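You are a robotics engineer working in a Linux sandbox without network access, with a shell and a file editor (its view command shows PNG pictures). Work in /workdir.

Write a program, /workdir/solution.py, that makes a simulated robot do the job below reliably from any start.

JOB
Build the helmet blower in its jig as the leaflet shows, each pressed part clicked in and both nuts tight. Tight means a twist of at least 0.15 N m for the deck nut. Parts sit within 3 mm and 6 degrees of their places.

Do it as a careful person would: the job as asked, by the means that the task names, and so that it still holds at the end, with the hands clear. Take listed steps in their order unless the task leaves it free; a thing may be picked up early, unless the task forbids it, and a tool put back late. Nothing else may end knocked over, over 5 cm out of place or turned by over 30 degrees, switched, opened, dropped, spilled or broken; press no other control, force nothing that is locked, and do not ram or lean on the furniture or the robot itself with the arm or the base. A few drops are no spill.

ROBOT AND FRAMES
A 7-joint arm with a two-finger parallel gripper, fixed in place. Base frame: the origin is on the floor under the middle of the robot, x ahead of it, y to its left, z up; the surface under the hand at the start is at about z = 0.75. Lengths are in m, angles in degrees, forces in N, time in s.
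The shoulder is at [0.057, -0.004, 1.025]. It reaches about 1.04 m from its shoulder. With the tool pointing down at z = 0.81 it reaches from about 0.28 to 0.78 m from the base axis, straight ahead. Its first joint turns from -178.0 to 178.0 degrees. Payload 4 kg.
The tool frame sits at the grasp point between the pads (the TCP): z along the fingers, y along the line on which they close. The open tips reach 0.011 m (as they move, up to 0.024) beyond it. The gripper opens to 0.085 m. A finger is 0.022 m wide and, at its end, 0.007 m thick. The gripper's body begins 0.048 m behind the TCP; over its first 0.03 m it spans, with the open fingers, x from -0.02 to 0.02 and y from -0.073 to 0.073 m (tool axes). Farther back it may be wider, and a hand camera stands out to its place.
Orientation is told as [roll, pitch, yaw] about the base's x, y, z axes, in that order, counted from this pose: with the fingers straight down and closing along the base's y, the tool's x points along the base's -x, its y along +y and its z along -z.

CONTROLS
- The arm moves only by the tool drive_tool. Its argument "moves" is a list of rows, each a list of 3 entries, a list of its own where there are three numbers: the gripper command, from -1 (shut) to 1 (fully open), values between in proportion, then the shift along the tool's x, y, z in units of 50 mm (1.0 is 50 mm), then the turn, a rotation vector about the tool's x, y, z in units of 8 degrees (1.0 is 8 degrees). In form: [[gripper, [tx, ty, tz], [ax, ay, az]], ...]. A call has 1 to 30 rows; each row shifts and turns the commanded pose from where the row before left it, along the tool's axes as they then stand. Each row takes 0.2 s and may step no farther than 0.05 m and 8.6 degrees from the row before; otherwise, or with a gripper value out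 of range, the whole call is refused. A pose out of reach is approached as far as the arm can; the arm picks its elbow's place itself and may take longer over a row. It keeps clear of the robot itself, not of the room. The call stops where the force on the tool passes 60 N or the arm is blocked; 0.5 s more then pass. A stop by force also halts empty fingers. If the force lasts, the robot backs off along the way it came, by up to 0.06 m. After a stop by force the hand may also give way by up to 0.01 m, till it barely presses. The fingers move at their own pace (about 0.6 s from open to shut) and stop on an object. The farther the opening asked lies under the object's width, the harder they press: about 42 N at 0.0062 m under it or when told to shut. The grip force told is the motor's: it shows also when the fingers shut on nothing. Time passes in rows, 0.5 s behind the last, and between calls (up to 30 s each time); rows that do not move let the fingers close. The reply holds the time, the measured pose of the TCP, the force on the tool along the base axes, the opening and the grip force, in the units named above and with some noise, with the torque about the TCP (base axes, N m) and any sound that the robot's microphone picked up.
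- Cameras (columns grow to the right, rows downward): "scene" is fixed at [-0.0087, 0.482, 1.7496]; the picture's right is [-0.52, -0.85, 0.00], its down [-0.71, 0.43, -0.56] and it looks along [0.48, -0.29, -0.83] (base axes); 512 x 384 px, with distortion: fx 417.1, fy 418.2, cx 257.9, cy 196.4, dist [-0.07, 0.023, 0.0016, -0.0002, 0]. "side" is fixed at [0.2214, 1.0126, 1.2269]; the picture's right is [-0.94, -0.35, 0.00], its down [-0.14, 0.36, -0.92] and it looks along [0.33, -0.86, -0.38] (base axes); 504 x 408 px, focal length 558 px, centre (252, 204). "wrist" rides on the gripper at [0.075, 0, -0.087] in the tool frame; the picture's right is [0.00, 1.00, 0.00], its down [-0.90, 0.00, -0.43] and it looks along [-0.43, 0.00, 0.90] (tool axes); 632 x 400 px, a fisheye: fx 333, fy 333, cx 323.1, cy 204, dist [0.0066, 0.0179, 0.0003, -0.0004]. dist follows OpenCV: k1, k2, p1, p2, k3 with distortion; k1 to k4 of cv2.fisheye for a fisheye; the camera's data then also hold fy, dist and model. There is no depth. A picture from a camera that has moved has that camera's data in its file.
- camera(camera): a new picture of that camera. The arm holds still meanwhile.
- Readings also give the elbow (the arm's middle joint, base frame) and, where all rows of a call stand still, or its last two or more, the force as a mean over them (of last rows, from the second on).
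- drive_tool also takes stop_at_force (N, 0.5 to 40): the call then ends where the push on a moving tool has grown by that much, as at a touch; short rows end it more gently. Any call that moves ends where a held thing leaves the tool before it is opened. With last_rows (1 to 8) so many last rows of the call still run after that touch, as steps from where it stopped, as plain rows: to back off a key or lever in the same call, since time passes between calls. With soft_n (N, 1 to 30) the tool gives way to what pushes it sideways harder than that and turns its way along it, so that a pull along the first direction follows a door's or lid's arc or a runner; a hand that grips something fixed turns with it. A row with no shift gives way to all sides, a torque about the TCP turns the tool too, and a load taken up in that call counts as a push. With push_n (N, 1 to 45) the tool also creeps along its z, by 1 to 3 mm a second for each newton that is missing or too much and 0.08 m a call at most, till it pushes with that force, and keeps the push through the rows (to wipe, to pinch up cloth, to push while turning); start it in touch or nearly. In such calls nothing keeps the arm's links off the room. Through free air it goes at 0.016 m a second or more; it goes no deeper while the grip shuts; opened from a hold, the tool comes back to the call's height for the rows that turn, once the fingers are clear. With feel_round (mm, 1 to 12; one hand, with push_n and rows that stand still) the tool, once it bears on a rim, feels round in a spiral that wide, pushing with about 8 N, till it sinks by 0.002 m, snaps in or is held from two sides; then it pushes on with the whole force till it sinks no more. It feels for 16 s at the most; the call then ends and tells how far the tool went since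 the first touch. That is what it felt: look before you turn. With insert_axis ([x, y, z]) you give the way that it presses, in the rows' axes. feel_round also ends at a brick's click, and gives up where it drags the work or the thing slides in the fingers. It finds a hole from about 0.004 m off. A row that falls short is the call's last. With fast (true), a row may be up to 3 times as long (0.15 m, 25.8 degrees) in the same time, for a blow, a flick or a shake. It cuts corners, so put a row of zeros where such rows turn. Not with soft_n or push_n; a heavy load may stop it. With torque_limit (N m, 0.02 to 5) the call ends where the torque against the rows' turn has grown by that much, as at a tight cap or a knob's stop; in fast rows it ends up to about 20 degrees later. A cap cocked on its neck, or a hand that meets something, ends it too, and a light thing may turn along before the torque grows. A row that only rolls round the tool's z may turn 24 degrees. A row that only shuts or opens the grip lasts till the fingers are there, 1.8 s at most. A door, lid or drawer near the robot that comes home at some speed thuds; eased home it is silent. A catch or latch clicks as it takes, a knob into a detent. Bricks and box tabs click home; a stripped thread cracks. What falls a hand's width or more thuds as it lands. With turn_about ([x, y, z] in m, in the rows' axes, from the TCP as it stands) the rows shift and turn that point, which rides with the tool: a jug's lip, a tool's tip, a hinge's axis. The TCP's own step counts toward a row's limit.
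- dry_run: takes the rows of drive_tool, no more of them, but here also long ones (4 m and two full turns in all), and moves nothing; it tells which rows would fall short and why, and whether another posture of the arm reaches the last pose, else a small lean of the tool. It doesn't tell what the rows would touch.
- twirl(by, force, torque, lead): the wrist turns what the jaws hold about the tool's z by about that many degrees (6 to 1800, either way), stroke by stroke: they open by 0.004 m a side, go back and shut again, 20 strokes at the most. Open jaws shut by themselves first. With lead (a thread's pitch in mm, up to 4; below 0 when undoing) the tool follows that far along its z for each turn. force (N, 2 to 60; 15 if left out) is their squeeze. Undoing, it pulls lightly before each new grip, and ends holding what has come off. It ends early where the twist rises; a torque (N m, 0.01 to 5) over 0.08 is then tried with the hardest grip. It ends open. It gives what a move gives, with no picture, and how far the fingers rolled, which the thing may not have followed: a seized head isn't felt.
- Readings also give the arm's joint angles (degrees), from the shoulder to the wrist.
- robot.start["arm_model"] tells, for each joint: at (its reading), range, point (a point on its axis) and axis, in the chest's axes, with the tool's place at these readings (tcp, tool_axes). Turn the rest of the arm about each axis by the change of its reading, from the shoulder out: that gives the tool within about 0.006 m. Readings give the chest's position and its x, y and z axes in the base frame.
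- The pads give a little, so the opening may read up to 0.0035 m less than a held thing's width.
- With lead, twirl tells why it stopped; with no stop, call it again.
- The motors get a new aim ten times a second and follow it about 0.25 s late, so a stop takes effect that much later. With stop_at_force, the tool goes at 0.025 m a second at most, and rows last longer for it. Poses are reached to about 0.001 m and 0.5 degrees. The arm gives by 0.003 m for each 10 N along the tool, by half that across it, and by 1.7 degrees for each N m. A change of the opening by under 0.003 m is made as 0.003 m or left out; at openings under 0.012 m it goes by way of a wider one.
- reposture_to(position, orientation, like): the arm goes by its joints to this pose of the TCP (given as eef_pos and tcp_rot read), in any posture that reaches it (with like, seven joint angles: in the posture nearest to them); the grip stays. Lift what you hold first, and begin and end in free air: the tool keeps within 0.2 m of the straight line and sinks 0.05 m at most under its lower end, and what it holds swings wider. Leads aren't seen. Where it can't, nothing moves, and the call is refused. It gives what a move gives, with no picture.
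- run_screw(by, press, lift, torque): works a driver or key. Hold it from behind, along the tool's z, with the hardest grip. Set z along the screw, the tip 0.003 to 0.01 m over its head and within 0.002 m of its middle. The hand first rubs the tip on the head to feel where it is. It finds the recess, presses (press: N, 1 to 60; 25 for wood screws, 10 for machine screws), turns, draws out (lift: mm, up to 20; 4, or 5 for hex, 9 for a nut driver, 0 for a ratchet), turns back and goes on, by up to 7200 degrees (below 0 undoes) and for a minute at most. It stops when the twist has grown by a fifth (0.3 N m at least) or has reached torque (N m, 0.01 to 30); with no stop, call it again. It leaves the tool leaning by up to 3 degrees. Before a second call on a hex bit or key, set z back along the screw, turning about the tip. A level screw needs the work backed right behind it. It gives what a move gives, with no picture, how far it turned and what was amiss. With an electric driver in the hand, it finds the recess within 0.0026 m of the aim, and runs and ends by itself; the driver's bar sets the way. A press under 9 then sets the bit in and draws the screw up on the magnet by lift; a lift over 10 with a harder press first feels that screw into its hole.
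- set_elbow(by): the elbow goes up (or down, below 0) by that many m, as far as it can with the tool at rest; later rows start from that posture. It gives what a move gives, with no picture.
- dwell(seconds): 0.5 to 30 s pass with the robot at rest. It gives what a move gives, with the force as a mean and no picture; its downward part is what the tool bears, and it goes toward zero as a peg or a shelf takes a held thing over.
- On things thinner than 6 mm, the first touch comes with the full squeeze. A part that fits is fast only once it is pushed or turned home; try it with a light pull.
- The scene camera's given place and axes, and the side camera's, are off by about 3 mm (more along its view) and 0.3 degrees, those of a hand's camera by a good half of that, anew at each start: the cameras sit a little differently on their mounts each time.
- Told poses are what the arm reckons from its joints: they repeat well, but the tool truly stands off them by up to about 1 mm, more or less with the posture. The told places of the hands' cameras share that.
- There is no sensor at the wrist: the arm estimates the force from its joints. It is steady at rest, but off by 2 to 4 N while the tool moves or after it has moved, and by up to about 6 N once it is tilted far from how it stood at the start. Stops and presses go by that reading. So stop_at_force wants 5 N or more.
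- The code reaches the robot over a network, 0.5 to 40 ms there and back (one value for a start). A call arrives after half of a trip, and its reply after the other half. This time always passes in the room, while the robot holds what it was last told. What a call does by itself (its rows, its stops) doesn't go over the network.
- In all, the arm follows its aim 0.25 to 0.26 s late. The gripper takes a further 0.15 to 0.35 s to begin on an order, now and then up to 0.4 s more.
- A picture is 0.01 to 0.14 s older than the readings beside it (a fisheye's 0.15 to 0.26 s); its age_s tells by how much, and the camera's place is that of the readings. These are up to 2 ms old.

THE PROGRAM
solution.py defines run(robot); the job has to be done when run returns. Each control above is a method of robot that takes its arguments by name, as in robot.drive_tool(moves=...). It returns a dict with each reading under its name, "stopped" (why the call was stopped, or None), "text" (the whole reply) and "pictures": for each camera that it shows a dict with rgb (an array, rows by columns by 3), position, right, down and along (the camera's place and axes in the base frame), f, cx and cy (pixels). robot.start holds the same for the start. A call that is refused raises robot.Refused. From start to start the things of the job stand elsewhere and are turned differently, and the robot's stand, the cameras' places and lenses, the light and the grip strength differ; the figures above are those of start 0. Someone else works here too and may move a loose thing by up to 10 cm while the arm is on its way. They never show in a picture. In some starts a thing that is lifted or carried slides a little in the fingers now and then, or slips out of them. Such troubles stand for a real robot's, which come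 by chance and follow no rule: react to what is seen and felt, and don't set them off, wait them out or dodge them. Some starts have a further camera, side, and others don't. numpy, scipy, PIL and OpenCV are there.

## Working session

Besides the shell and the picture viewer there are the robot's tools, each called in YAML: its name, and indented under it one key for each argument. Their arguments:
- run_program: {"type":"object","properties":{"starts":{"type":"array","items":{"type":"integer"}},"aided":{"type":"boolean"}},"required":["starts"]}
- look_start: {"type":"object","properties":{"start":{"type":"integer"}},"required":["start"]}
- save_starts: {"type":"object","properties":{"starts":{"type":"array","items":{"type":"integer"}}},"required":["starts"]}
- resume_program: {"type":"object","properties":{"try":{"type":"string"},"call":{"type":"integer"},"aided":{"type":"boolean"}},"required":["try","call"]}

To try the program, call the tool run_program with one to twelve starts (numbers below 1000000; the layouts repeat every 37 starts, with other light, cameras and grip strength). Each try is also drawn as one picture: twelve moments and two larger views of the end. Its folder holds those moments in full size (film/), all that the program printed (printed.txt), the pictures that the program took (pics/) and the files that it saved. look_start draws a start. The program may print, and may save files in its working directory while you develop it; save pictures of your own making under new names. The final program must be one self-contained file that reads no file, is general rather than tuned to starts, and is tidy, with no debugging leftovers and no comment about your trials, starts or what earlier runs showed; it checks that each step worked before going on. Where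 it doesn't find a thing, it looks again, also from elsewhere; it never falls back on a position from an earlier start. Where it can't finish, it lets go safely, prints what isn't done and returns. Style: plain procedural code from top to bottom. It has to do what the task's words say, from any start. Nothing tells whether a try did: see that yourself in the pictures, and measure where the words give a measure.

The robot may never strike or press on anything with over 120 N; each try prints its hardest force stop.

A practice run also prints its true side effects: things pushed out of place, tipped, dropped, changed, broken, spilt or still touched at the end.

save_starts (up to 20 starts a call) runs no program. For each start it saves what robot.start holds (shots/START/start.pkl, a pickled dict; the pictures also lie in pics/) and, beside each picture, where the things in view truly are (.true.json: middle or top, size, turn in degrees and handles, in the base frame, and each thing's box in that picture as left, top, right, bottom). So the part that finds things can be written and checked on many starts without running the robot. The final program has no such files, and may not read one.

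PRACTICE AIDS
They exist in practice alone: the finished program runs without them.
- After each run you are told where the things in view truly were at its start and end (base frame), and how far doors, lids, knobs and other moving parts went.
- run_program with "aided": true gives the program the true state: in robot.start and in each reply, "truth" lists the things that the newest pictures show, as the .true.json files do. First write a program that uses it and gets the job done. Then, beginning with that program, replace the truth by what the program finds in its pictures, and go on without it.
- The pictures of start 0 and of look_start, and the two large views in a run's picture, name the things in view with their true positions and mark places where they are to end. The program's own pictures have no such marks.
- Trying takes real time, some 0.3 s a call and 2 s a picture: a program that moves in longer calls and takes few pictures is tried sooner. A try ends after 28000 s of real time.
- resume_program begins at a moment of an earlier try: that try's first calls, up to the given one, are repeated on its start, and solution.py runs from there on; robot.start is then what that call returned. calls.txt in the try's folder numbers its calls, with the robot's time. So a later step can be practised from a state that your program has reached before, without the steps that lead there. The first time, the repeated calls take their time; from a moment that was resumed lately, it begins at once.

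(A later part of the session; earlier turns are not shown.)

```bash
cd /workdir && cat src/40_vision.py src/45_search.py src/47_detect.py
```

```text
# ---------------------------------------------------------------- pictures

def project(view, points):
    """Pixels of points given in the camera's frame."""
    x, y, z = points[..., 0], points[..., 1], points[..., 2]
    k = view["dist"]
    if view["model"] == "fisheye":
        r = np.hypot(x, y) + 1e-12
        t = np.arctan2(r, z)
        t2 = t * t
        s = t * (1 + t2 * (k[0] + t2 * (k[1] + t2 * (k[2] + t2 * k[3])))) / r
        a, b = x * s, y * s
    else:
        a, b = np.clip(x / np.maximum(z, 1e-3), -1.2, 1.2), np.clip(y / np.maximum(z, 1e-3), -1.2, 1.2)
        r2 = a * a + b * b
        s = 1 + r2 * (k[0] + r2 * (k[1] + r2 * k[4]))
        a, b = a * s + 2 * k[2] * a * b + k[3] * (r2 + 2 * a * a), b * s + k[2] * (r2 + 2 * b * b) + 2 * k[3] * a * b
    return np.stack([view["f"] * a + view["cx"], view["fy"] * b + view["cy"]], -1)


def make_view(picture):
    view = {"fy": picture["f"], "dist": np.zeros(5), "model": "radial", **picture}
    axes = Rotation.from_matrix(np.array([picture["right"], picture["down"], picture["along"]], float).T)
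    view["told"] = view["T"] = pose(picture["position"], axes.as_matrix())
    view["image"] = cv2.GaussianBlur(16 * np.sqrt(np.asarray(picture["rgb"], np.float32)), (0, 0), 0.6)
    view["grain"] = float(np.percentile(norm(np.diff(view["image"][::4], axis=1)), 40))
    view["hand"] = []
    return view


def look():
    """A picture from the wrist camera, with the camera's place corrected and the fingers' places noted."""
    view = make_view(S.robot.camera(camera="wrist")["pictures"]["wrist"])
    view["T"], view["tool"] = view["told"] @ S.mount, S.tool
    view["hand"] = [(S.tool @ T, prisms) for T, prisms in fingers(S.width)]
    return view


def sample(image, pixels):
    pixels = pixels.astype(np.float32)
    return cv2.remap(image, pixels[..., 0], pixels[..., 1], cv2.INTER_LINEAR, borderMode=cv2.BORDER_REPLICATE)


def in_sight(view, points, blockers):
    """Which points (base frame) lie in the picture with no finger or other thing in the way."""
    eye = view["T"][:3, 3]
    pixels = project(view, apply(inv(view["T"]), points))
    ok = np.all((pixels > 6) & (pixels < np.array(view["image"].shape[1::-1]) - 7), axis=1)
    nearer = points + 3 * MM * unit(eye - points)
    for T, prisms in view["hand"] + blockers:
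        i = np.nonzero(ok)[0]
        back = inv(T)
        ok[i] = ~hidden(prisms, apply(back, nearer[i]), apply(back, eye), 1.0 * MM)
    return ok


def blockers_near(point, skip=()):
    return [(T, model["solids"]) for T, model in things(skip)
            if norm(apply(T, model["middle"]) - point) < model["reach"] + 0.15]


def things(skip=()):
    """Pose and model of all that stands on the bench, as far as it is known."""
    known = [part for part in S.parts if part.T is not None and part is not S.held and part.name not in skip]
    return [(part.T, SHAPES[part.kind]) for part in known]


# ---------------------------------------------------------------- fitting models to edges

def edges_in_view(model, T, view, blockers):
    points, tangents = visible_edges(model, apply(inv(T), view["T"][:3, 3]))
    ok = in_sight(view, apply(T, points), blockers)
    return points[ok], tangents[ok]


def nearest_edges(view, pixels, normals, span):
    """How far along its normal each pixel lies from an edge in the picture, and how clear that edge is."""
    s = np.arange(-span - 3, span + 3.01, 0.5)
    line = pixels[:, None] + s[None, :, None] * normals[:, None]
    side = np.c_[-normals[:, 1], normals[:, 0]][:, None]
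    profile = sum(sample(view["image"], line + o * side) for o in (-1.5, 0, 1.5)) / 3
    slope = norm(profile[:, 2:] - profile[:, :-2])
    mid = slope[:, 5:-5]
    sharp = np.maximum(mid - np.minimum(slope[:, :-10], slope[:, 10:]) - view["grain"], 0)
    merit = ((mid >= slope[:, 4:-6]) & (mid > slope[:, 6:-4])) * sharp / (sharp + 3) * np.exp(-(s[6:-6] / span) ** 2)
    i, k = np.arange(len(pixels)), merit.argmax(1)
    a, b, c = slope[i, k + 4], slope[i, k + 5], slope[i, k + 6]
    offset = s[k + 6] + np.clip(0.25 * (a - c) / np.minimum(a - 2 * b + c, -1e-6), -0.5, 0.5)
    return offset, (merit[i, k] > 0) * sharp[i, k] / (sharp[i, k] + 1.5)


def edge_equations(view, points, tangents, span):
    """For edge points in the base frame: their misses in pixels, their weights, and the misses' gradients."""
    back = inv(view["T"])
    pixels = project(view, apply(back, points))
    slopes = np.stack([project(view, apply(back, points + 1e-5 * e)) - pixels for e in np.eye(3)], 1) / 1e-5
    along = unit(np.einsum("ni,nij->nj", tangents, slopes))
    normals = np.c_[-along[:, 1], along[:, 0]]
    return (*nearest_edges(view, pixels, normals, span), np.einsum("nij,nj->ni", slopes, normals))


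def robust_step(A, miss, weight, prior, offset, span):
    x = np.zeros(A.shape[1])
    for _ in range(4):
        w = weight / (1 + ((miss - A @ x) / (0.3 * span)) ** 2)
        x = np.linalg.solve((A.T * w) @ A + np.diag(prior ** -2.0), (A.T * w) @ miss - offset * prior ** -2.0)
    return x


def leeway(shifts_mm, turns_degrees):
    return np.r_[np.broadcast_to(shifts_mm, 3) * MM, np.radians(np.broadcast_to(turns_degrees, 3))]


def borne_out(support, slopes):
    """The share of edges that have support, in the level direction where it is least and in all, averaged."""
    facing = (unit(slopes[:, :2]) @ [np.cos(np.arange(8) * np.pi / 8), np.sin(np.arange(8) * np.pi / 8)]) ** 4
    return (support.mean() + (support @ facing / (facing.sum(0) + 0.5)).min()) / 2


def fit(model, guess, views, prior, blockers=(), spans=(6, 4, 3, 2, 1.5, 1.5), axes=np.eye(3)):
    """Draws a model from a guessed pose onto the edges in the views; prior is its leeway along and about the axes.
    Returns the pose and the share of the model's edges that the pictures bear out."""
    frame = pose(apply(guess, model["middle"]), axes)
    x, T, share = np.zeros(6), guess, 0.0
    for span in spans:
        rows = []
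        for view in views:
            points, tangents = edges_in_view(model, T, view, list(blockers))
            if len(points) > 8:
                points = apply(T, points)
                miss, weight, slope = edge_equations(view, points, tangents @ T[:3, :3].T, span)
                arm = points - apply(T, model["middle"])
                rows.append(np.c_[slope @ axes, np.cross(arm, slope) @ axes, miss, weight])
        if not rows:
            return guess, 0.0
        rows = np.vstack(rows)
        step = robust_step(rows[:, :6], rows[:, 6], rows[:, 7] * min(1.0, 150 / len(rows)), prior, x, span)
        share = borne_out(rows[:, 7] * np.exp(-(rows[:, 6] - rows[:, :6] @ step) ** 2), rows[:, :3] @ axes.T)
        x += step
        T = frame @ twist(x) @ inv(frame) @ guess
    return T, share


def calibrate_camera(views, guess):
    """Finds the jig and the wrist camera's seat on its mount together, from several views of the base."""
    model, prior = SHAPES["base"], np.r_[leeway((20, 20, 1), (0.1, 0.1, 5)), leeway(2, 0.2)]
    x, T = np.zeros(12), guess
    for span in (6, 5, 4, 3, 2, 1.5, 1.5):
        rows = []
        for view in views:
            view["T"] = view["told"] @ twist(x[6:])
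            points, tangents = edges_in_view(model, T, view, [])
            points = apply(T, points)
            miss, weight, slope = edge_equations(view, points, tangents @ T[:3, :3].T, span)
            own, eye = view["T"][:3, :3], view["T"][:3, 3]
            rows.append(np.c_[slope, np.cross(points - T[:3, 3], slope),
                              -slope @ own, -np.cross(points - eye, slope) @ own, miss, weight])
        rows = np.vstack(rows)
        x += robust_step(rows[:, :12], rows[:, 12], rows[:, 13] * 500 / len(rows), prior, x, span)
        T = pose(guess[:3, 3] + x[:3], twist(x[:6])[:3, :3] @ guess[:3, :3])
    S.mount = twist(x[6:])
    for view in views:
        view["T"] = view["told"] @ S.mount
    return T


# ---------------------------------------------------------------- finding the jig

def guess_jig(view):
    """Where a view shows the long pale mat on the dark bench with the dark base at its middle: (score, pose)."""
    cell = 0.006
    u, v = np.meshgrid(np.arange(-1.1, 1.1, cell), np.arange(0.2, 0.85, cell))
    grey = cv2.GaussianBlur(np.log(view["image"].mean(2) + 10), (0, 0), 0.7)

    def line(rise, length, du, dv):
        mean = cv2.blur(rise, (int(length[0] / cell) | 1, int(length[1] / cell) | 1))
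        return np.roll(mean, (-round(dv / cell), -round(du / cell)), (0, 1))

    best = (-np.inf, None)
    for yaw in np.arange(0, 360, 1.5):
        frame = shift(*S.shoulder[:2], BENCH_HEIGHT + 0.006) @ turn("z", yaw)
        pixels = project(view, apply(inv(view["T"]) @ frame, np.dstack([u, v, 0 * u])))
        seen = np.all((pixels > 0) & (pixels < grey.shape[::-1]), axis=2)
        flat = np.where(seen, sample(grey, pixels), np.nan)
        rise_v, rise_u = (np.nan_to_num(np.clip((np.roll(flat, -1, a) - np.roll(flat, 1, a)) / 0.15, -1, 1)) for a in (0, 1))
        score = (2 * line(rise_v, (0.86, 0), 0, -0.083) - line(rise_v, (0.86, 0), 0, 0.083)
                 + 0.5 * (line(rise_u, (0, 0.15), -0.441, 0) - line(rise_u, (0, 0.15), 0.441, 0))
                 + 0.5 * (line(rise_u, (0, 0.11), 0.09, 0) - line(rise_u, (0, 0.11), -0.09, 0))
                 - line(np.abs(rise_v), (0.8, 0.08), 0, -0.16))
        score[(np.hypot(u, v) > 0.75) | (v < 0.3)] = -np.inf
        i = np.unravel_index(score.argmax(), score.shape)
        if score[i] > best[0]:
            best = (score[i], frame @ shift(u[i], v[i]))
    return best


# ---------------------------------------------------------------- searching for a model near a guess

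def edge_maps(view):
    """How clearly an edge of each of eight directions runs through or right by each pixel."""
    if "maps" not in view:
        smooth = cv2.GaussianBlur(view["image"], (0, 0), 0.7)
        gx, gy = cv2.Sobel(smooth, -1, 1, 0) / 8, cv2.Sobel(smooth, -1, 0, 1) / 8
        a, b = (gx * gx - gy * gy).sum(2), 2 * (gx * gy).sum(2)
        power, direction = np.hypot(a, b), np.arctan2(b, a) / 2
        clear = power / (power + max(4.0, 8 * np.median(power)))
        maps = [cv2.dilate(clear * np.cos(direction - k * np.pi / 8) ** 10, np.ones((3, 3))) for k in range(8)]
        view["maps"] = (255 * np.array([cv2.GaussianBlur(m.astype(np.float32), (0, 0), 0.7) for m in maps])).astype(np.uint8)
    return view["maps"]


def slide(model, T, views, shifts, blockers=(), most=90):
    """How well the model's edges meet those of the views, for each level shift of the pose T."""
    total, count = np.zeros(len(shifts)), 0.0
    for view in views:
        points, tangents = visible_edges(model, apply(inv(T), view["T"][:3, 3]))
        every = max(1, len(points) // most)
        points, tangents = apply(T, points[::every]), tangents[::every] @ T[:3, :3].T
        ok = in_sight(view, points, list(blockers))
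        if not ok.any():
            continue
        back, points = inv(view["T"]), points[ok]
        pixels = project(view, apply(back, points))
        dx, dy, along = ((project(view, apply(back, points + 1e-4 * d)) - pixels) / 1e-4
                         for d in (np.eye(3)[0], np.eye(3)[1], tangents[ok]))
        bins = np.round(np.arctan2(along[:, 0], -along[:, 1]) / (np.pi / 8)).astype(int) % 8
        maps = edge_maps(view)
        u, v = (np.clip(pixels[:, k, None] + dx[:, k, None] * shifts[:, 0] + dy[:, k, None] * shifts[:, 1] + 0.5,
                        0, maps.shape[2 - k] - 1).astype(int) for k in (0, 1))
        total += maps[bins[:, None], v, u].sum(0) / 255 / len(ok)
        count += ok.mean()
    return total / (count + 0.15)


def square_of_shifts(radius, cell):
    side = np.arange(-np.ceil(radius / cell), np.ceil(radius / cell) + 1) * cell
    return np.array(list(itertools.product(side, side)))


def best_match(model, guesses, views, radius, cell, blockers=()):
    """Slides each guessed pose about and returns the outcomes as (score, pose), best first."""
    shifts = square_of_shifts(radius, cell)
    found = []
    for T in guesses:
        scores = slide(model, T, views, shifts, blockers)
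        found.append((scores.max(), shift(*shifts[scores.argmax()]) @ T))
    return sorted(found, key=lambda item: -item[0])


# ---------------------------------------------------------------- finding the parts

CELL = 1.5 * MM
LEVELS = np.r_[-6:33:3, 33:94:6] * MM
FIELD = np.dstack(np.meshgrid(np.arange(-0.66, 0.66, CELL), np.arange(-0.39, 0.27, CELL))).astype(np.float32)


def ground(points):
    """The bench's height under points in the jig's frame."""
    return np.where(section_distance(MAT, points[..., 0], points[..., 1]) < 0, 0.0, MAT[2])


def settled(model, T):
    """The pose lowered onto the bench, and tipped over the mat's edge if it would not stay on it."""
    T = inv(S.jig) @ T
    middle = apply(T, model["weight"])
    over = np.abs(middle[:2]) - MAT[4:6]
    outward = np.sign(middle) * np.eye(3)[over.argmax()]
    options = []
    for tip in np.arange(0, 38, 2) if 0 < over.max() < model["reach"] else [0]:
        tipped = twist(np.r_[middle, np.radians(tip) * np.cross(UP, outward)]) @ shift(*-middle) @ T
        skin = apply(tipped, model["skin"])
        options.append(raised(tipped, (ground(skin) - skin[:, 2]).max()))
    return S.jig @ min(options, key=lambda option: apply(option, model["weight"])[2])


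def level(kind, T):
    """The pose turned about the part's middle by the least that makes it stand or lie level."""
    up = T[2, :3]
    if abs(up[2]) > 0.7 or KINDS[kind].spin >= 90:
        down_to = np.sign(up) * np.eye(3)[np.abs(up).argmax()]
    else:
        down_to = unit(up * [1, 1, 0])
    middle = shift(*SHAPES[kind]["middle"])
    return T @ middle @ twist(np.r_[0, 0, 0, unit(np.cross(down_to, up)) * np.radians(angle_between(up, down_to))]) @ inv(middle)


def hue_map(view, hue):
    """Where the view shows that hue, or no strong colour for None."""
    if "hsv" not in view:
        view["hsv"] = cv2.cvtColor(cv2.GaussianBlur(np.ascontiguousarray(view["rgb"]), (0, 0), 0.8), cv2.COLOR_RGB2HSV)
    h, s, v = cv2.split(view["hsv"])
    strong = (s > 85) & (v > 30)
    if hue is None:
        return (~strong).astype(np.float32)
    return strong * cv2.LUT(h, (np.abs(wrap(2.0 * np.arange(256) - hue)) < 14).astype(np.float32))


def finger_mask(view):
    free = np.zeros(view["image"].shape[:2], np.float32)
    free[4:-4, 4:-4] = 1
    for T, prisms in view["hand"]:
        for x, y, z0, z1, hx, hy, _, _ in prisms:
            corners = list(itertools.product((x - hx, x + hx), (y - hy, y + hy), (z0, z1)))
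            pixels = project(view, apply(inv(view["T"]) @ T, corners))
            cv2.fillConvexPoly(free, cv2.convexHull(pixels.astype(np.int32)), 0)
    return cv2.erode(free, np.ones((15, 15)))


def level_layer(views, height, measure):
    """The mean over the views of what measure makes of each, laid onto the plane that high over the mat."""
    coarse = FIELD[3::8, 3::8] + 0.5 * CELL
    points = apply(S.jig, np.dstack([coarse, np.full(coarse.shape[:2], height)]))
    total, weights = 0.0, np.zeros(FIELD.shape[:2] + (1,), np.float32)
    for view in views:
        steep = unit(view["T"][:3, 3] - points)[..., 2]
        rows, columns = np.nonzero(steep > 0.68)
        if not len(rows):
            continue
        if "free" not in view:
            view["free"] = finger_mask(view)
        part = np.s_[rows.min():rows.max() + 1, columns.min():columns.max() + 1]
        pixels = cv2.resize(project(view, apply(inv(view["T"]), points[part])).astype(np.float32), None, fx=8, fy=8)
        weight = sample(view["free"], pixels) * cv2.resize(np.clip(5 * (steep[part] - 0.68), 0, 1), None, fx=8, fy=8)
        values = measure(view, pixels) * weight[..., None].astype(np.float32)
        if np.isscalar(total):
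            total = np.zeros(FIELD.shape[:2] + values.shape[2:], np.float32)
        part = np.s_[8 * rows.min():8 * rows.max() + 8, 8 * columns.min():8 * columns.max() + 8]
        total[part] += values
        weights[part] += weight[..., None]
    return total / (weights + 0.2)


def edge_directions(view, pixels):
    """The edges as vectors at twice the angle of their normals, of length 1 where they are clear."""
    flat = cv2.GaussianBlur(sample(view["image"], pixels), (0, 0), 0.6)
    gx, gy = (cv2.Sobel(flat, -1, *order, scale=0.125) for order in ((1, 0), (0, 1)))
    add = np.ones((1, 3), np.float32)
    a, b = cv2.transform(gx * gx - gy * gy, add), cv2.transform(2 * gx * gy, add)
    scale = 1 / (cv2.magnitude(a, b) + 2 + 2 * view["grain"] ** 2)
    return cv2.merge([a * scale, b * scale])


def resting_poses(kind, rests):
    """The kind's poses on a level floor, at all its different yaws, with its middle over the origin."""
    model, spin = SHAPES[kind], KINDS[kind].spin
    for rest in rests:
        skin = apply(rest, model["skin"] - model["middle"])
        period = spin if abs(rest[2, 2]) > 0.5 else 180 if KINDS[kind].flips else 360
        count = int(np.ceil(np.radians(period) * norm(skin[:, :2]).max() / max(3 * MM, model["reach"] / 22)))
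        for yaw in np.arange(max(count, 1)) * period / max(count, 1):
            yield yaw, shift(0, 0, -skin[:, 2].min()) @ turn("z", yaw) @ rest @ shift(*-model["middle"])


def likely_poses(kind, rests, edges, allowed, number):
    """The places among the allowed cells where level edges lie as this kind's would, best first."""
    model, cells = SHAPES[kind], np.flatnonzero(allowed)
    best, which, poses = np.zeros(len(cells), np.float32), np.zeros(len(cells), int), list(resting_poses(kind, rests))
    spots = FIELD.reshape(-1, 2)[cells]
    sunk = np.digitize(section_distance(MAT, *spots.T), [1 * MM, 10 * MM])
    for k, (yaw, T) in enumerate(poses):
        points, tangents = visible_edges(model, apply(inv(T), (0, 0, 0.3)))
        points, tangents = apply(T, points), tangents @ T[:3, :3].T
        level = np.flatnonzero(np.abs(tangents[:, 2]) < 0.5)
        along = np.abs(tangents[level] @ turn("z", yaw)[:3, 0]) > 0.7
        sums, alive = np.zeros((2, len(cells)), np.float32), np.arange(len(cells))
        for n in range(24):
            for k_sum, group in enumerate((level[along], level[~along])):
                i = group[int(n * 0.618 % 1 * len(group))]
                x, y = np.round(points[i, :2] / CELL).astype(int)
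                layers = np.abs(LEVELS[:, None] - points[i, 2] + [0, 3 * MM, 6 * MM]).argmin(0) * allowed.size
                found = edges.take(cells[alive] + layers[sunk[alive]] + y * FIELD.shape[1] + x, mode="clip").view(np.int8)
                double = 2 * np.radians(heading(tangents[i]))
                sums[k_sum] -= found[::2] * np.float32(np.cos(double) / 127) + found[1::2] * np.float32(np.sin(double) / 127)
            score = (sums.min(0) + sums.mean(0)) / (2 * n + 2)
            if n in (3, 9):
                alive, sums = alive[score > 0.08], sums[:, score > 0.08]
        better = score > best[alive]
        best[alive[better]], which[alive[better]] = score[better], k
    out = []
    while len(out) < number and len(cells) and best.max() > 0.12:
        i = best.argmax()
        out.append((best[i], S.jig @ shift(*spots[i]) @ poses[which[i]][1]))
        best[norm(spots - spots[i]) < 0.012] = 0
    return out


def views_of(point, views, blockers, most=4):
    """The nearest views that show the point."""
    seen = [view for view in views if in_sight(view, point[None], blockers)[0]]
    return sorted(seen, key=lambda view: norm(view["T"][:3, 3] - point))[:most]


def colour_share(kind, T, views, blockers):
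    model, seen = SHAPES[kind], []
    points = apply(T, model["skin"] + 1.5 * MM * unit(model["middle"] - model["skin"]))
    for view in views:
        pixels = project(view, apply(inv(view["T"]), points))[None]
        seen += list(sample(hue_map(view, KINDS[kind].hue), pixels)[0][in_sight(view, points, blockers)])
    return np.mean(seen) if seen else 0.0


def look_alikes(kind, T):
    """The pose and those that are easily taken for it."""
    body = shift(0, 0, SHAPES[kind]["solids"][0][2:4].mean())
    others = {"deck": [turn("z", 180)], "timer": [turn("z", 90)]}.get(kind, [])
    if kind in ("timer", "motor") and abs(T[2, 2]) < 0.5:
        others += [INVERTED] + [INVERTED @ other for other in others]
    return [T] + [T @ body @ other @ inv(body) for other in others]


def examine(kind, guess, views, skip=()):
    """Fits a kind near a guessed resting pose: (how well it is borne out, pose)."""
    model, middle = SHAPES[kind], apply(guess, SHAPES[kind]["middle"])
    blockers = blockers_near(middle, skip)
    views = views_of(apply(settled(model, guess), model["middle"]) + 0.3 * model["reach"] * UP, views, blockers)
    outward = np.sign(apply(inv(S.jig), middle)[:2])
    starts = []
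    for T in look_alikes(kind, guess):
        for nudge in (0, -3 * MM, 3 * MM):
            move_by = S.jig[:3, :2] @ (nudge * outward)
            start = shift(*-move_by) @ settled(model, shift(*move_by) @ T)
            if all(norm(untwist(inv(start) @ other) * [100, 100, 100, 2, 2, 2]) > 0.2 for other in starts):
                starts.append(start)
    best = (0.0, guess)
    for start in starts:
        start = best_match(model, [start], views, 3 * MM, 0.75 * MM, blockers)[0][1]
        T, share = fit(model, start, views, leeway((4, 4, 1.5), (4, 4, 8)), blockers, (4, 3, 2, 1.5))
        best = max(best, (share, T), key=lambda item: item[0])
    return best[0] * min(1.0, colour_share(kind, best[1], views, blockers) / 0.5), best[1]


def free_cells(reach):
    """Where on the bench the middle of a thing could be that reaches at least that far to all sides."""
    coarse = FIELD[1::4, 1::4]
    free = (np.abs(coarse[..., 0]) < 0.58) & (coarse[..., 1] > -0.31) & (coarse[..., 1] < 0.18)
    for T, model in things() + [(S.jig @ T, model) for T, model in BENCH[2:]]:
        near = free & (norm(coarse - apply(inv(S.jig) @ T, model["middle"])[:2]) < model["reach"] + reach)
        points = apply(S.jig, np.c_[coarse[near], np.full(near.sum(), 0.003)])
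        filled = [np.r_[prism[:7], 0] for prism in model["room"]]
        free[near] = ~hidden(filled, apply(inv(T), points), apply(inv(T), S.jig[:3, 3] + 100 * UP), reach)
    return cv2.resize(free.astype(np.uint8), None, fx=4, fy=4, interpolation=cv2.INTER_NEAREST) > 0


def find_parts(views, enough=0.4):
    """Looks in the views for every part whose place is not known."""
    edges = np.array([(127 * cv2.GaussianBlur(level_layer(views, z, edge_directions), (0, 0), 0.7)).astype(np.int8)
                      for z in LEVELS])
    strength = norm(edges[5] / 127).astype(np.float32)

    @functools.lru_cache(maxsize=1)
    def colour(hue):
        return level_layer(views, 0.012, lambda view, pixels: sample(hue_map(view, hue), pixels)[..., None])

    for kind, traits in KINDS.items():
        for rests in traits.rests:
            wanted = [part for part in S.parts if part.kind == kind and part.T is None]
            if not wanted:
                break
            model = SHAPES[kind]
            width = int(2 * min(model["reach"], 0.03) / CELL) | 1
            busy = cv2.blur(strength, (width, width))
            allowed = free_cells(0.003) & (cv2.blur(colour(traits.hue), (width, width)) > (0.4 if traits.hue is None else 0.06))
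            allowed[::2, ::2] = allowed[1::2, 1::2] = False
            guesses = likely_poses(kind, rests, edges.view(np.int16), allowed & (busy > 0.05), len(wanted) + 9)
            found = []
            for _, T in guesses:
                if sum(share > 0.52 for share, _ in found) < len(wanted):
                    found.append(examine(kind, T, views))
            debug(kind, guesses, found)  #D
            for share, T in sorted(found, key=lambda item: -item[0]):
                tried = any(kind == other and norm(T[:3, 3] - spot) < 0.008 for other, spot in S.mistaken)
                if wanted and share > enough and not tried and gap(apply(T, model["skin"]), things()) > -0.003:
                    wanted.pop(0).T = T
```

```bash
cd /workdir && cat src/50_travel.py src/60_survey.py src/65_plan.py
```

```text
# ---------------------------------------------------------------- keeping clear of things

def surroundings(skip=(), bench=True):
    bodies = things(skip)
    return bodies + [(S.jig @ T, model) for T, model in BENCH] if bench and S.jig is not None else bodies


def gap(points, bodies, most=0.03):
    """The least distance of the points from the bodies, counted up to most."""
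    for T, model in bodies:
        near = points[norm(points - apply(T, model["middle"])) < model["reach"] + most]
        local = apply(inv(T), near)
        for prism in model["room"]:
            close = ((local[:, 2] < prism[3] + most) & (np.abs(local[:, 0] - prism[0]) < prism[4] + most)
                     & (np.abs(local[:, 1] - prism[1]) < prism[5] + most))
            if close.any():
                most = min(most, distance([prism], local[close]).min())
        if most < 0:
            break
    return most


def carried_points():
    """Points on the hand and on what it holds, in the tool frame."""
    points = hand_points(round(S.width / MM / 2) * 2)[::3]
    if S.held is not None:
        points = np.vstack([points, apply(S.hold, SHAPES[S.held.kind]["skin"])])
    return points


def within_reach(T):
    """The pose drawn toward the robot as far as the arm's length requires."""
    to_wrist = T[:3, 3] - S.hand_length * T[:3, 2] - S.shoulder
    excess = norm(to_wrist[:2]) - np.sqrt((S.upper_arm + S.forearm - 0.014) ** 2 - to_wrist[2] ** 2)
    return shift(*(-max(excess, 0) * unit(to_wrist[:2]))) @ T


def way_to(goal):
    """Waypoints to the goal: straight up, across at the lowest height that clears everything, and straight down."""
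    points, bodies = carried_points(), surroundings()
    start = S.aim
    across = norm(goal[:2, 3] - start[:2, 3])
    room = min(0.025, 0.004 + 0.3 * (across + 0.1 * norm(untwist(inv(start) @ goal)[3:])))
    lowest = min(start[2, 3], goal[2, 3])
    if S.held is None and across > 0.1:
        lowest = max(lowest, BENCH_HEIGHT + 0.135)
    for height in np.arange(min(lowest, 1.19), 1.2, 0.015):
        a, b = (within_reach(raised(T, height - T[2, 3])) if height > T[2, 3] else T for T in (start, goal))
        if all(gap(apply(T, points), bodies, room) >= room for T in [a] + between(a, b, 0.02, 12.0)):
            break
    return [T for T, end in ((a, start), (b, goal)) if T is not end] + [goal]


def travel(goal, settle=2):
    for _ in range(2):
        if move(*way_to(goal), settle=settle):
            return
        if "out of reach" not in S.reply["text"]:
            break
        unwind(goal[:3, 3])
    raise Trouble("the arm did not get where it was sent")


def camera_pose(target, far, R):
    """The pose with the tool turned as R from which the camera looks straight at the target from that far."""
    R = R[:3, :3]
    return pose(target - R @ (CAMERA_AT + far * unit(np.array([-0.43, 0.0, 0.9]))), R)


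def unwind(p):
    """Brings the arm into its plain posture, elbow up and wrist in mid range, high over the bench's front."""
    move(within_reach(raised(S.aim, max(0.0, 1.1 - S.aim[2, 3]))))
    side = azimuth(p)
    for far, height in ((0.42, 1.1), (0.36, 1.15), (0.48, 1.2)):
        goal = np.r_[S.shoulder[:2] + far * unit(p[:2] - S.shoulder[:2]), height]
        try:
            take_reading(S.robot.reposture_to(position=goal.tolist(), orientation=[0.0, 0.0, float(wrap(side + 180))],
                                              like=[float(side), 15, 0, 80, 0, 85, 0]))
            S.aim = S.tool
            return
        except S.robot.Refused:
            continue


# ---------------------------------------------------------------- the first look round

def new_part(name, kind, T=None, fixed=False):
    part = types.SimpleNamespace(name=name, kind=kind, T=T, fixed=fixed, parked=False, last_seen=None)
    S.parts.append(part)
    return part


def named(name):
    return next(part for part in S.parts if part.name == name)


WHOLE_BENCH = [(x, 0.0) for x in np.linspace(-0.42, 0.42, 7)] + [(x, -0.13) for x in np.linspace(0.42, -0.42, 5)]
WHOLE_BENCH_AGAIN = [(x, -0.2) for x in np.linspace(-0.45, 0.45, 6)] + [(x, 0.05) for x in np.linspace(0.49, -0.49, 8)]


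def survey(spots, yaws=(-90, -120, -60)):
    """Pictures from above of spots given in the jig's frame."""
    views = []
    for x, y in spots:
        target = apply(S.jig, (x, y, 0))
        options = [camera_pose(target, far, S.jig @ turn("x", lean) @ turn("z", yaw) @ DOWN)
                   for far in (0.28, 0.34) for yaw in yaws for lean in (22, 10, 35, 0, 48)]
        for goal in options:
            if strain(goal) < 1 and gap(apply(goal, hand_points(84)), surroundings()) >= 0.03:
                travel(goal)
                views.append(look())
                break
    return views


def find_base(views):
    """The jig's pose from views of it, starting from the rough one; None if the base is not seen there."""
    model, base = SHAPES["base"], S.jig[:3, 3]
    views = sorted(views, key=lambda view: norm(view["T"][:3, 3] - base))[:2]
    guesses = [S.jig @ turn("z", a) for a in np.arange(-6, 6.1, 1.5)]
    T = best_match(model, guesses, views, 0.045, 0.0015)[0][1]
    T, share = fit(model, T, views, leeway((10, 10, 3), (0.1, 0.1, 3)), spans=(3, 3, 2, 2, 1.5))
    return shift(0, 0, base[2] - T[2, 3]) @ T if share > 0.3 else None


def calibrate():
    """Looks at the base from all round, which fixes both the jig's place and the camera's seat."""
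    target, views = apply(S.jig, (0, 0, 0.012)), []
    for wrist, lean in ((-125, 0), (-60, 0), (0, 24), (0, -12), (60, 0), (125, 0)):
        outward = np.cross(-UP, np.r_[unit(target[:2] - S.shoulder[:2]), 0])
        goal = camera_pose(target, 0.225, tool_at(target, wrist, np.radians(lean) * outward))
        if np.isfinite(strain(goal)):
            travel(goal, settle=3)
            views.append(look())
    S.jig = calibrate_camera(views, S.jig)
    return views


def search_for(part):
    """Looks for a part whose place is not known: round where it was last seen, then over the whole bench."""
    rounds = [(WHOLE_BENCH, (-90, -120, -60)), (WHOLE_BENCH_AGAIN, (-60, -120, -90))]
    if part.last_seen is not None:
        x, y, _ = apply(inv(S.jig), part.last_seen)
        near = [(x + dx, min(y + dy, 0.08)) for dx, dy in ((-0.08, 0.04), (0.08, 0.04), (0.08, -0.08), (-0.08, -0.08))]
        rounds.insert(0, (near, (-90, -120, -60)))
    for spots, yaws in rounds:
        find_parts(survey(spots, yaws))
        if part.T is not None:
            return
    raise Stuck("the " + part.name + " can not be found")


# ---------------------------------------------------------------- choosing grasps

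# Where each kind is gripped (mm): its width between the pads, the yaw of the closing line from its y axis
# (None: round), half the face's breadth, and the heights between which the face lies.
GRIPS = {
    "motor": [(29.6, None, 0, 1, 27.5)],
    "fan": [(18, None, 0, 11, 20.3)],
    "filter": [(70, 0, 6, 0, 48), (12, 90, 35, 0, 48)],
    "timer": [(20, 0, 11, 0, 40), (22, 90, 10, 0, 40)],
    "cutout": [(14, 0, 12, 0, 28), (24, 90, 7, 0, 28)],
    "deck": [(50, None, 0, 44, 59)],
    "nut": [(22, None, 0, 0, 12)],
    "wheel": [(23, None, 0, 0, 10.2)],
    "heater": [(41.5, None, 0, 0, 30)],
    "duct": [(57, None, 0, 0, 90)],
    "guard": [(56.6, None, 0, 7.7, 18.8)],
    "prop": [(17.6, None, 0, 75.5, 80.4)],
}
GRIPS_WHEN_LYING = {"timer": [(5.8, None, 0, 42, 68)], "prop": [(13, None, 0, 20, 62)]}


def is_round(kind):
    return KINDS[kind].spin < 90


def grasps(kind, T, tilts):
    """The ways to grip a kind that rests at T, tilted so many degrees from its axis: (cost, width, tool in its frame)."""
    first_yaw = heading(np.cross(T[2, :3], UP)) - 90 if abs(T[2, 2]) < 0.998 else 0.0
    for width, yaw, breadth, z0, z1 in GRIPS[kind] + (GRIPS_WHEN_LYING.get(kind, []) if abs(T[2, 2]) < 0.7 else []):
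        across, up = np.meshgrid(np.linspace(-breadth, breadth, 15 if breadth else 1), np.linspace(z0, z1, 25))
        face = np.c_[across.ravel(), 0 * up.ravel(), up.ravel()] * MM
        tip = fingertip(width * MM)
        for tilt in tilts:
            yaws = [a for a in (first_yaw + np.arange(0, 360, 15) if yaw is None else (yaw, yaw + 180))
                    if abs((T @ turn("z", a))[2, 1]) < 0.55 and (T @ turn("z", a) @ turn("y", tilt))[2, 2] > 0.33]
            if tilt == 0:
                places = [(z1, bite) for bite in (5, 6.5, 8, 9.5, 11, 13, 16, 20, 25, 30) if bite < z1 - z0 + 10]
            else:
                places = itertools.product(np.linspace(z0, z1, 3 + min(int((z1 - z0) / 5), 7))[1:], (0, 2.5, 5, 8, 12))
            for height, bite in places if yaws else []:
                G = shift(0, 0, height * MM) @ turn("y", tilt) @ DOWN @ shift(0, 0, bite * MM - tip)
                on_pad = apply(inv(G), face)
                on_pad = on_pad[(np.abs(on_pad[:, 0]) < 10 * MM) & (on_pad[:, 2] < tip - 0.5 * MM) & (on_pad[:, 2] > tip - 0.036)]
                lever = norm(on_pad.std(0)) if len(on_pad) > 3 else 0.0
                if lever > 1.1 * MM:
                    for a in yaws:
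                        slope = abs((T @ turn("z", a))[2, 1])
                        yield 4 * MM / lever + 3 * slope + abs(tilt) / 90 + 2 * (width < 10), width * MM, turn("z", a) @ G


def room_for_hand(tool, width, bodies, own):
    """(cost, margin): how tight it is to come down onto a grasp with the fingers a margin wider on each side."""
    best = (np.inf, None)
    points = apply(tool, hand_points(round(width / MM)))
    shut = gap(points, bodies, 0.006)
    if shut < 0.8 * MM or gap(points, [own], 0.001) < -1.2 * MM:
        return best
    for margin in (5 * MM, 3 * MM, 2 * MM):
        points = apply(tool, hand_points(round(min(width + 2 * margin, WIDEST) / MM)))
        low = points[points[:, 2] < points[:, 2].min() + 0.06]
        points = np.vstack([points] + [low[::2] + rise * UP for rise in (0.008, 0.02, 0.04)])
        room = min(shut, gap(points, bodies, 0.006), gap(points, [own], 0.006) + 0.5 * MM)
        if room > 0.8 * MM:
            best = min(best, (3 * MM / room + 2 * MM / margin - 0.9, margin), key=lambda item: item[0])
        if room >= min(shut, margin):
            break
    return best


def tool_cost(tool):
    lean, wrist = lean_and_wrist(tool)
    return 2 * strain(tool) + 0.5 * norm(lean) ** 2


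def plan_transfer(part, targets, tilts):
    """The best grasp to take the part from where it rests to one of the (cost, pose) targets, or None."""
    model, bodies, known = SHAPES[part.kind], surroundings([part.name]), {}

    def room(tool, width, T):
        key = (np.round(tool[:3] * 500).astype(int).tobytes(), width)
        if key not in known:
            known[key] = room_for_hand(tool, width, bodies, (T, model))
        return known[key]

    def ends(G):
        """The target poses for this grasp with the arm's cost there, cheapest first."""
        spun = inv(turn("z", heading(G[:2, 1]))) if is_round(part.kind) else np.eye(4)
        key = np.round((spun @ G)[:3, :3], 2).tobytes()
        if key not in known:
            known[key] = sorted(((cost + tool_cost(P @ spun @ G), k) for k, (cost, P) in enumerate(targets)))[:12]
        return [(cost, targets[k][1] @ spun) for cost, k in known[key] if np.isfinite(cost)]

    options = []
    middle = shift(*model["middle"])
    for T in [part.T] + ([part.T @ middle @ INVERTED @ inv(middle)] if KINDS[part.kind].flips else []):
        for cost, width, G in grasps(part.kind, T, tilts):
            cost += tool_cost(T @ G)
            if np.isfinite(cost) and ends(G):
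                options.append((cost + ends(G)[0][0], cost, T, width, G))
    best = types.SimpleNamespace(cost=9.0)
    for least, cost, T, width, G in sorted(options, key=lambda option: option[0]):
        if least > best.cost - 0.1:
            break
        tight, margin = room(T @ G, width, T)
        for end_cost, P in ends(G):
            if cost + tight + end_cost > best.cost - 0.1:
                break
            end_tight, end_margin = room(P @ G, width, P)
            if cost + tight + end_cost + end_tight < best.cost and np.isfinite(strain(P @ G)):
                best = types.SimpleNamespace(cost=cost + tight + end_cost + end_tight, T=T, G=G, P=P, width=width,
                                             margin=margin, end_margin=end_margin)
    return best if best.cost < 9.0 else None


def seat_of(part):
    return named(part.host).T @ part.seat


def seats(part):
    step = 15 if is_round(part.kind) else KINDS[part.kind].spin
    return [(0.0, seat_of(part) @ turn("z", yaw)) for yaw in np.arange(0, 360, step)]


def parking_places(part, rest):
    """Free spots on the bench's front strip, with the part turned as rest and at all yaws."""
    model, others, out = SHAPES[part.kind], things([part.name]), []
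    here = S.tool[:3, 3] if part is S.held else part.T[:3, 3]
    for x, y in itertools.product(np.arange(-0.48, 0.49, 0.06), (-0.17, -0.23)):
        spot = apply(S.jig, (x, y - max(0.0, model["reach"] - 0.085), 0))
        far = norm(spot[:2] - S.shoulder[:2])
        if 0.36 < far < 0.66 and gap(spot[None], others, 0.2) > model["reach"] + 0.05:
            out.append((2 * norm(spot - here) + 3 * abs(far - 0.52), spot))
    poses = []
    for cost, spot in sorted(out, key=lambda item: item[0])[:8]:
        T = settled(model, pose(spot, rest[:3, :3]) @ shift(*-model["middle"]))
        poses += [(cost, shift(*spot) @ turn("z", yaw) @ shift(*-spot) @ T) for yaw in range(0, 360, 20)]
    return poses


def tilt_of(part):
    tilt = angle_between(part.T[:3, 2], UP)
    return min(tilt, 180 - tilt) if KINDS[part.kind].flips else tilt


def handy_to_stand_up(part):
    """Parking places for a part on its side, where it lies in line with the robot."""
    poses = []
    for rest in (FLAT, FLAT @ turn("z", 180)) if is_round(part.kind) else (level(part.kind, part.T),):
        for cost, P in parking_places(part, rest):
            off = angle_between(P[:2, 2], S.shoulder[:2] - P[:2, 3])
            if (min(off, 180 - off) if KINDS[part.kind].flips else off) < 25:
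                poses.append((cost, P))
    return poses


def both_ways(*tilts):
    return sorted({sign * tilt for tilt in tilts for sign in (1, -1)}, key=abs)


def next_move(part, to_seat=True):
    """A plan that takes the part to its seat or else to a spot from which that is easier; None if there is none."""
    tilt, ways = tilt_of(part), []
    if tilt < 4 and to_seat:
        ways += [(True, seats(part), [0]), (True, seats(part), both_ways(11, 22))]
    if tilt < 45:
        ways += [(False, parking_places(part, UPRIGHT), both_ways(0, 11, 22, 33))]
    elif tilt < 135:
        ways += [(False, parking_places(part, UPRIGHT), both_ways(48, 55, 62, 69)),
                 (False, handy_to_stand_up(part), both_ways(90, 75, 105, 60, 120))]
    plans = []
    for home, targets, tilts in ways:
        plan = plan_transfer(part, targets, tilts)
        if plan:
            plan.home = home
            if plan.cost < 4.8 or part.parked:
                return plan
            plans.append((plan.cost + len(plans), plan))
    return min(plans, key=lambda item: item[0])[1] if plans else None
```

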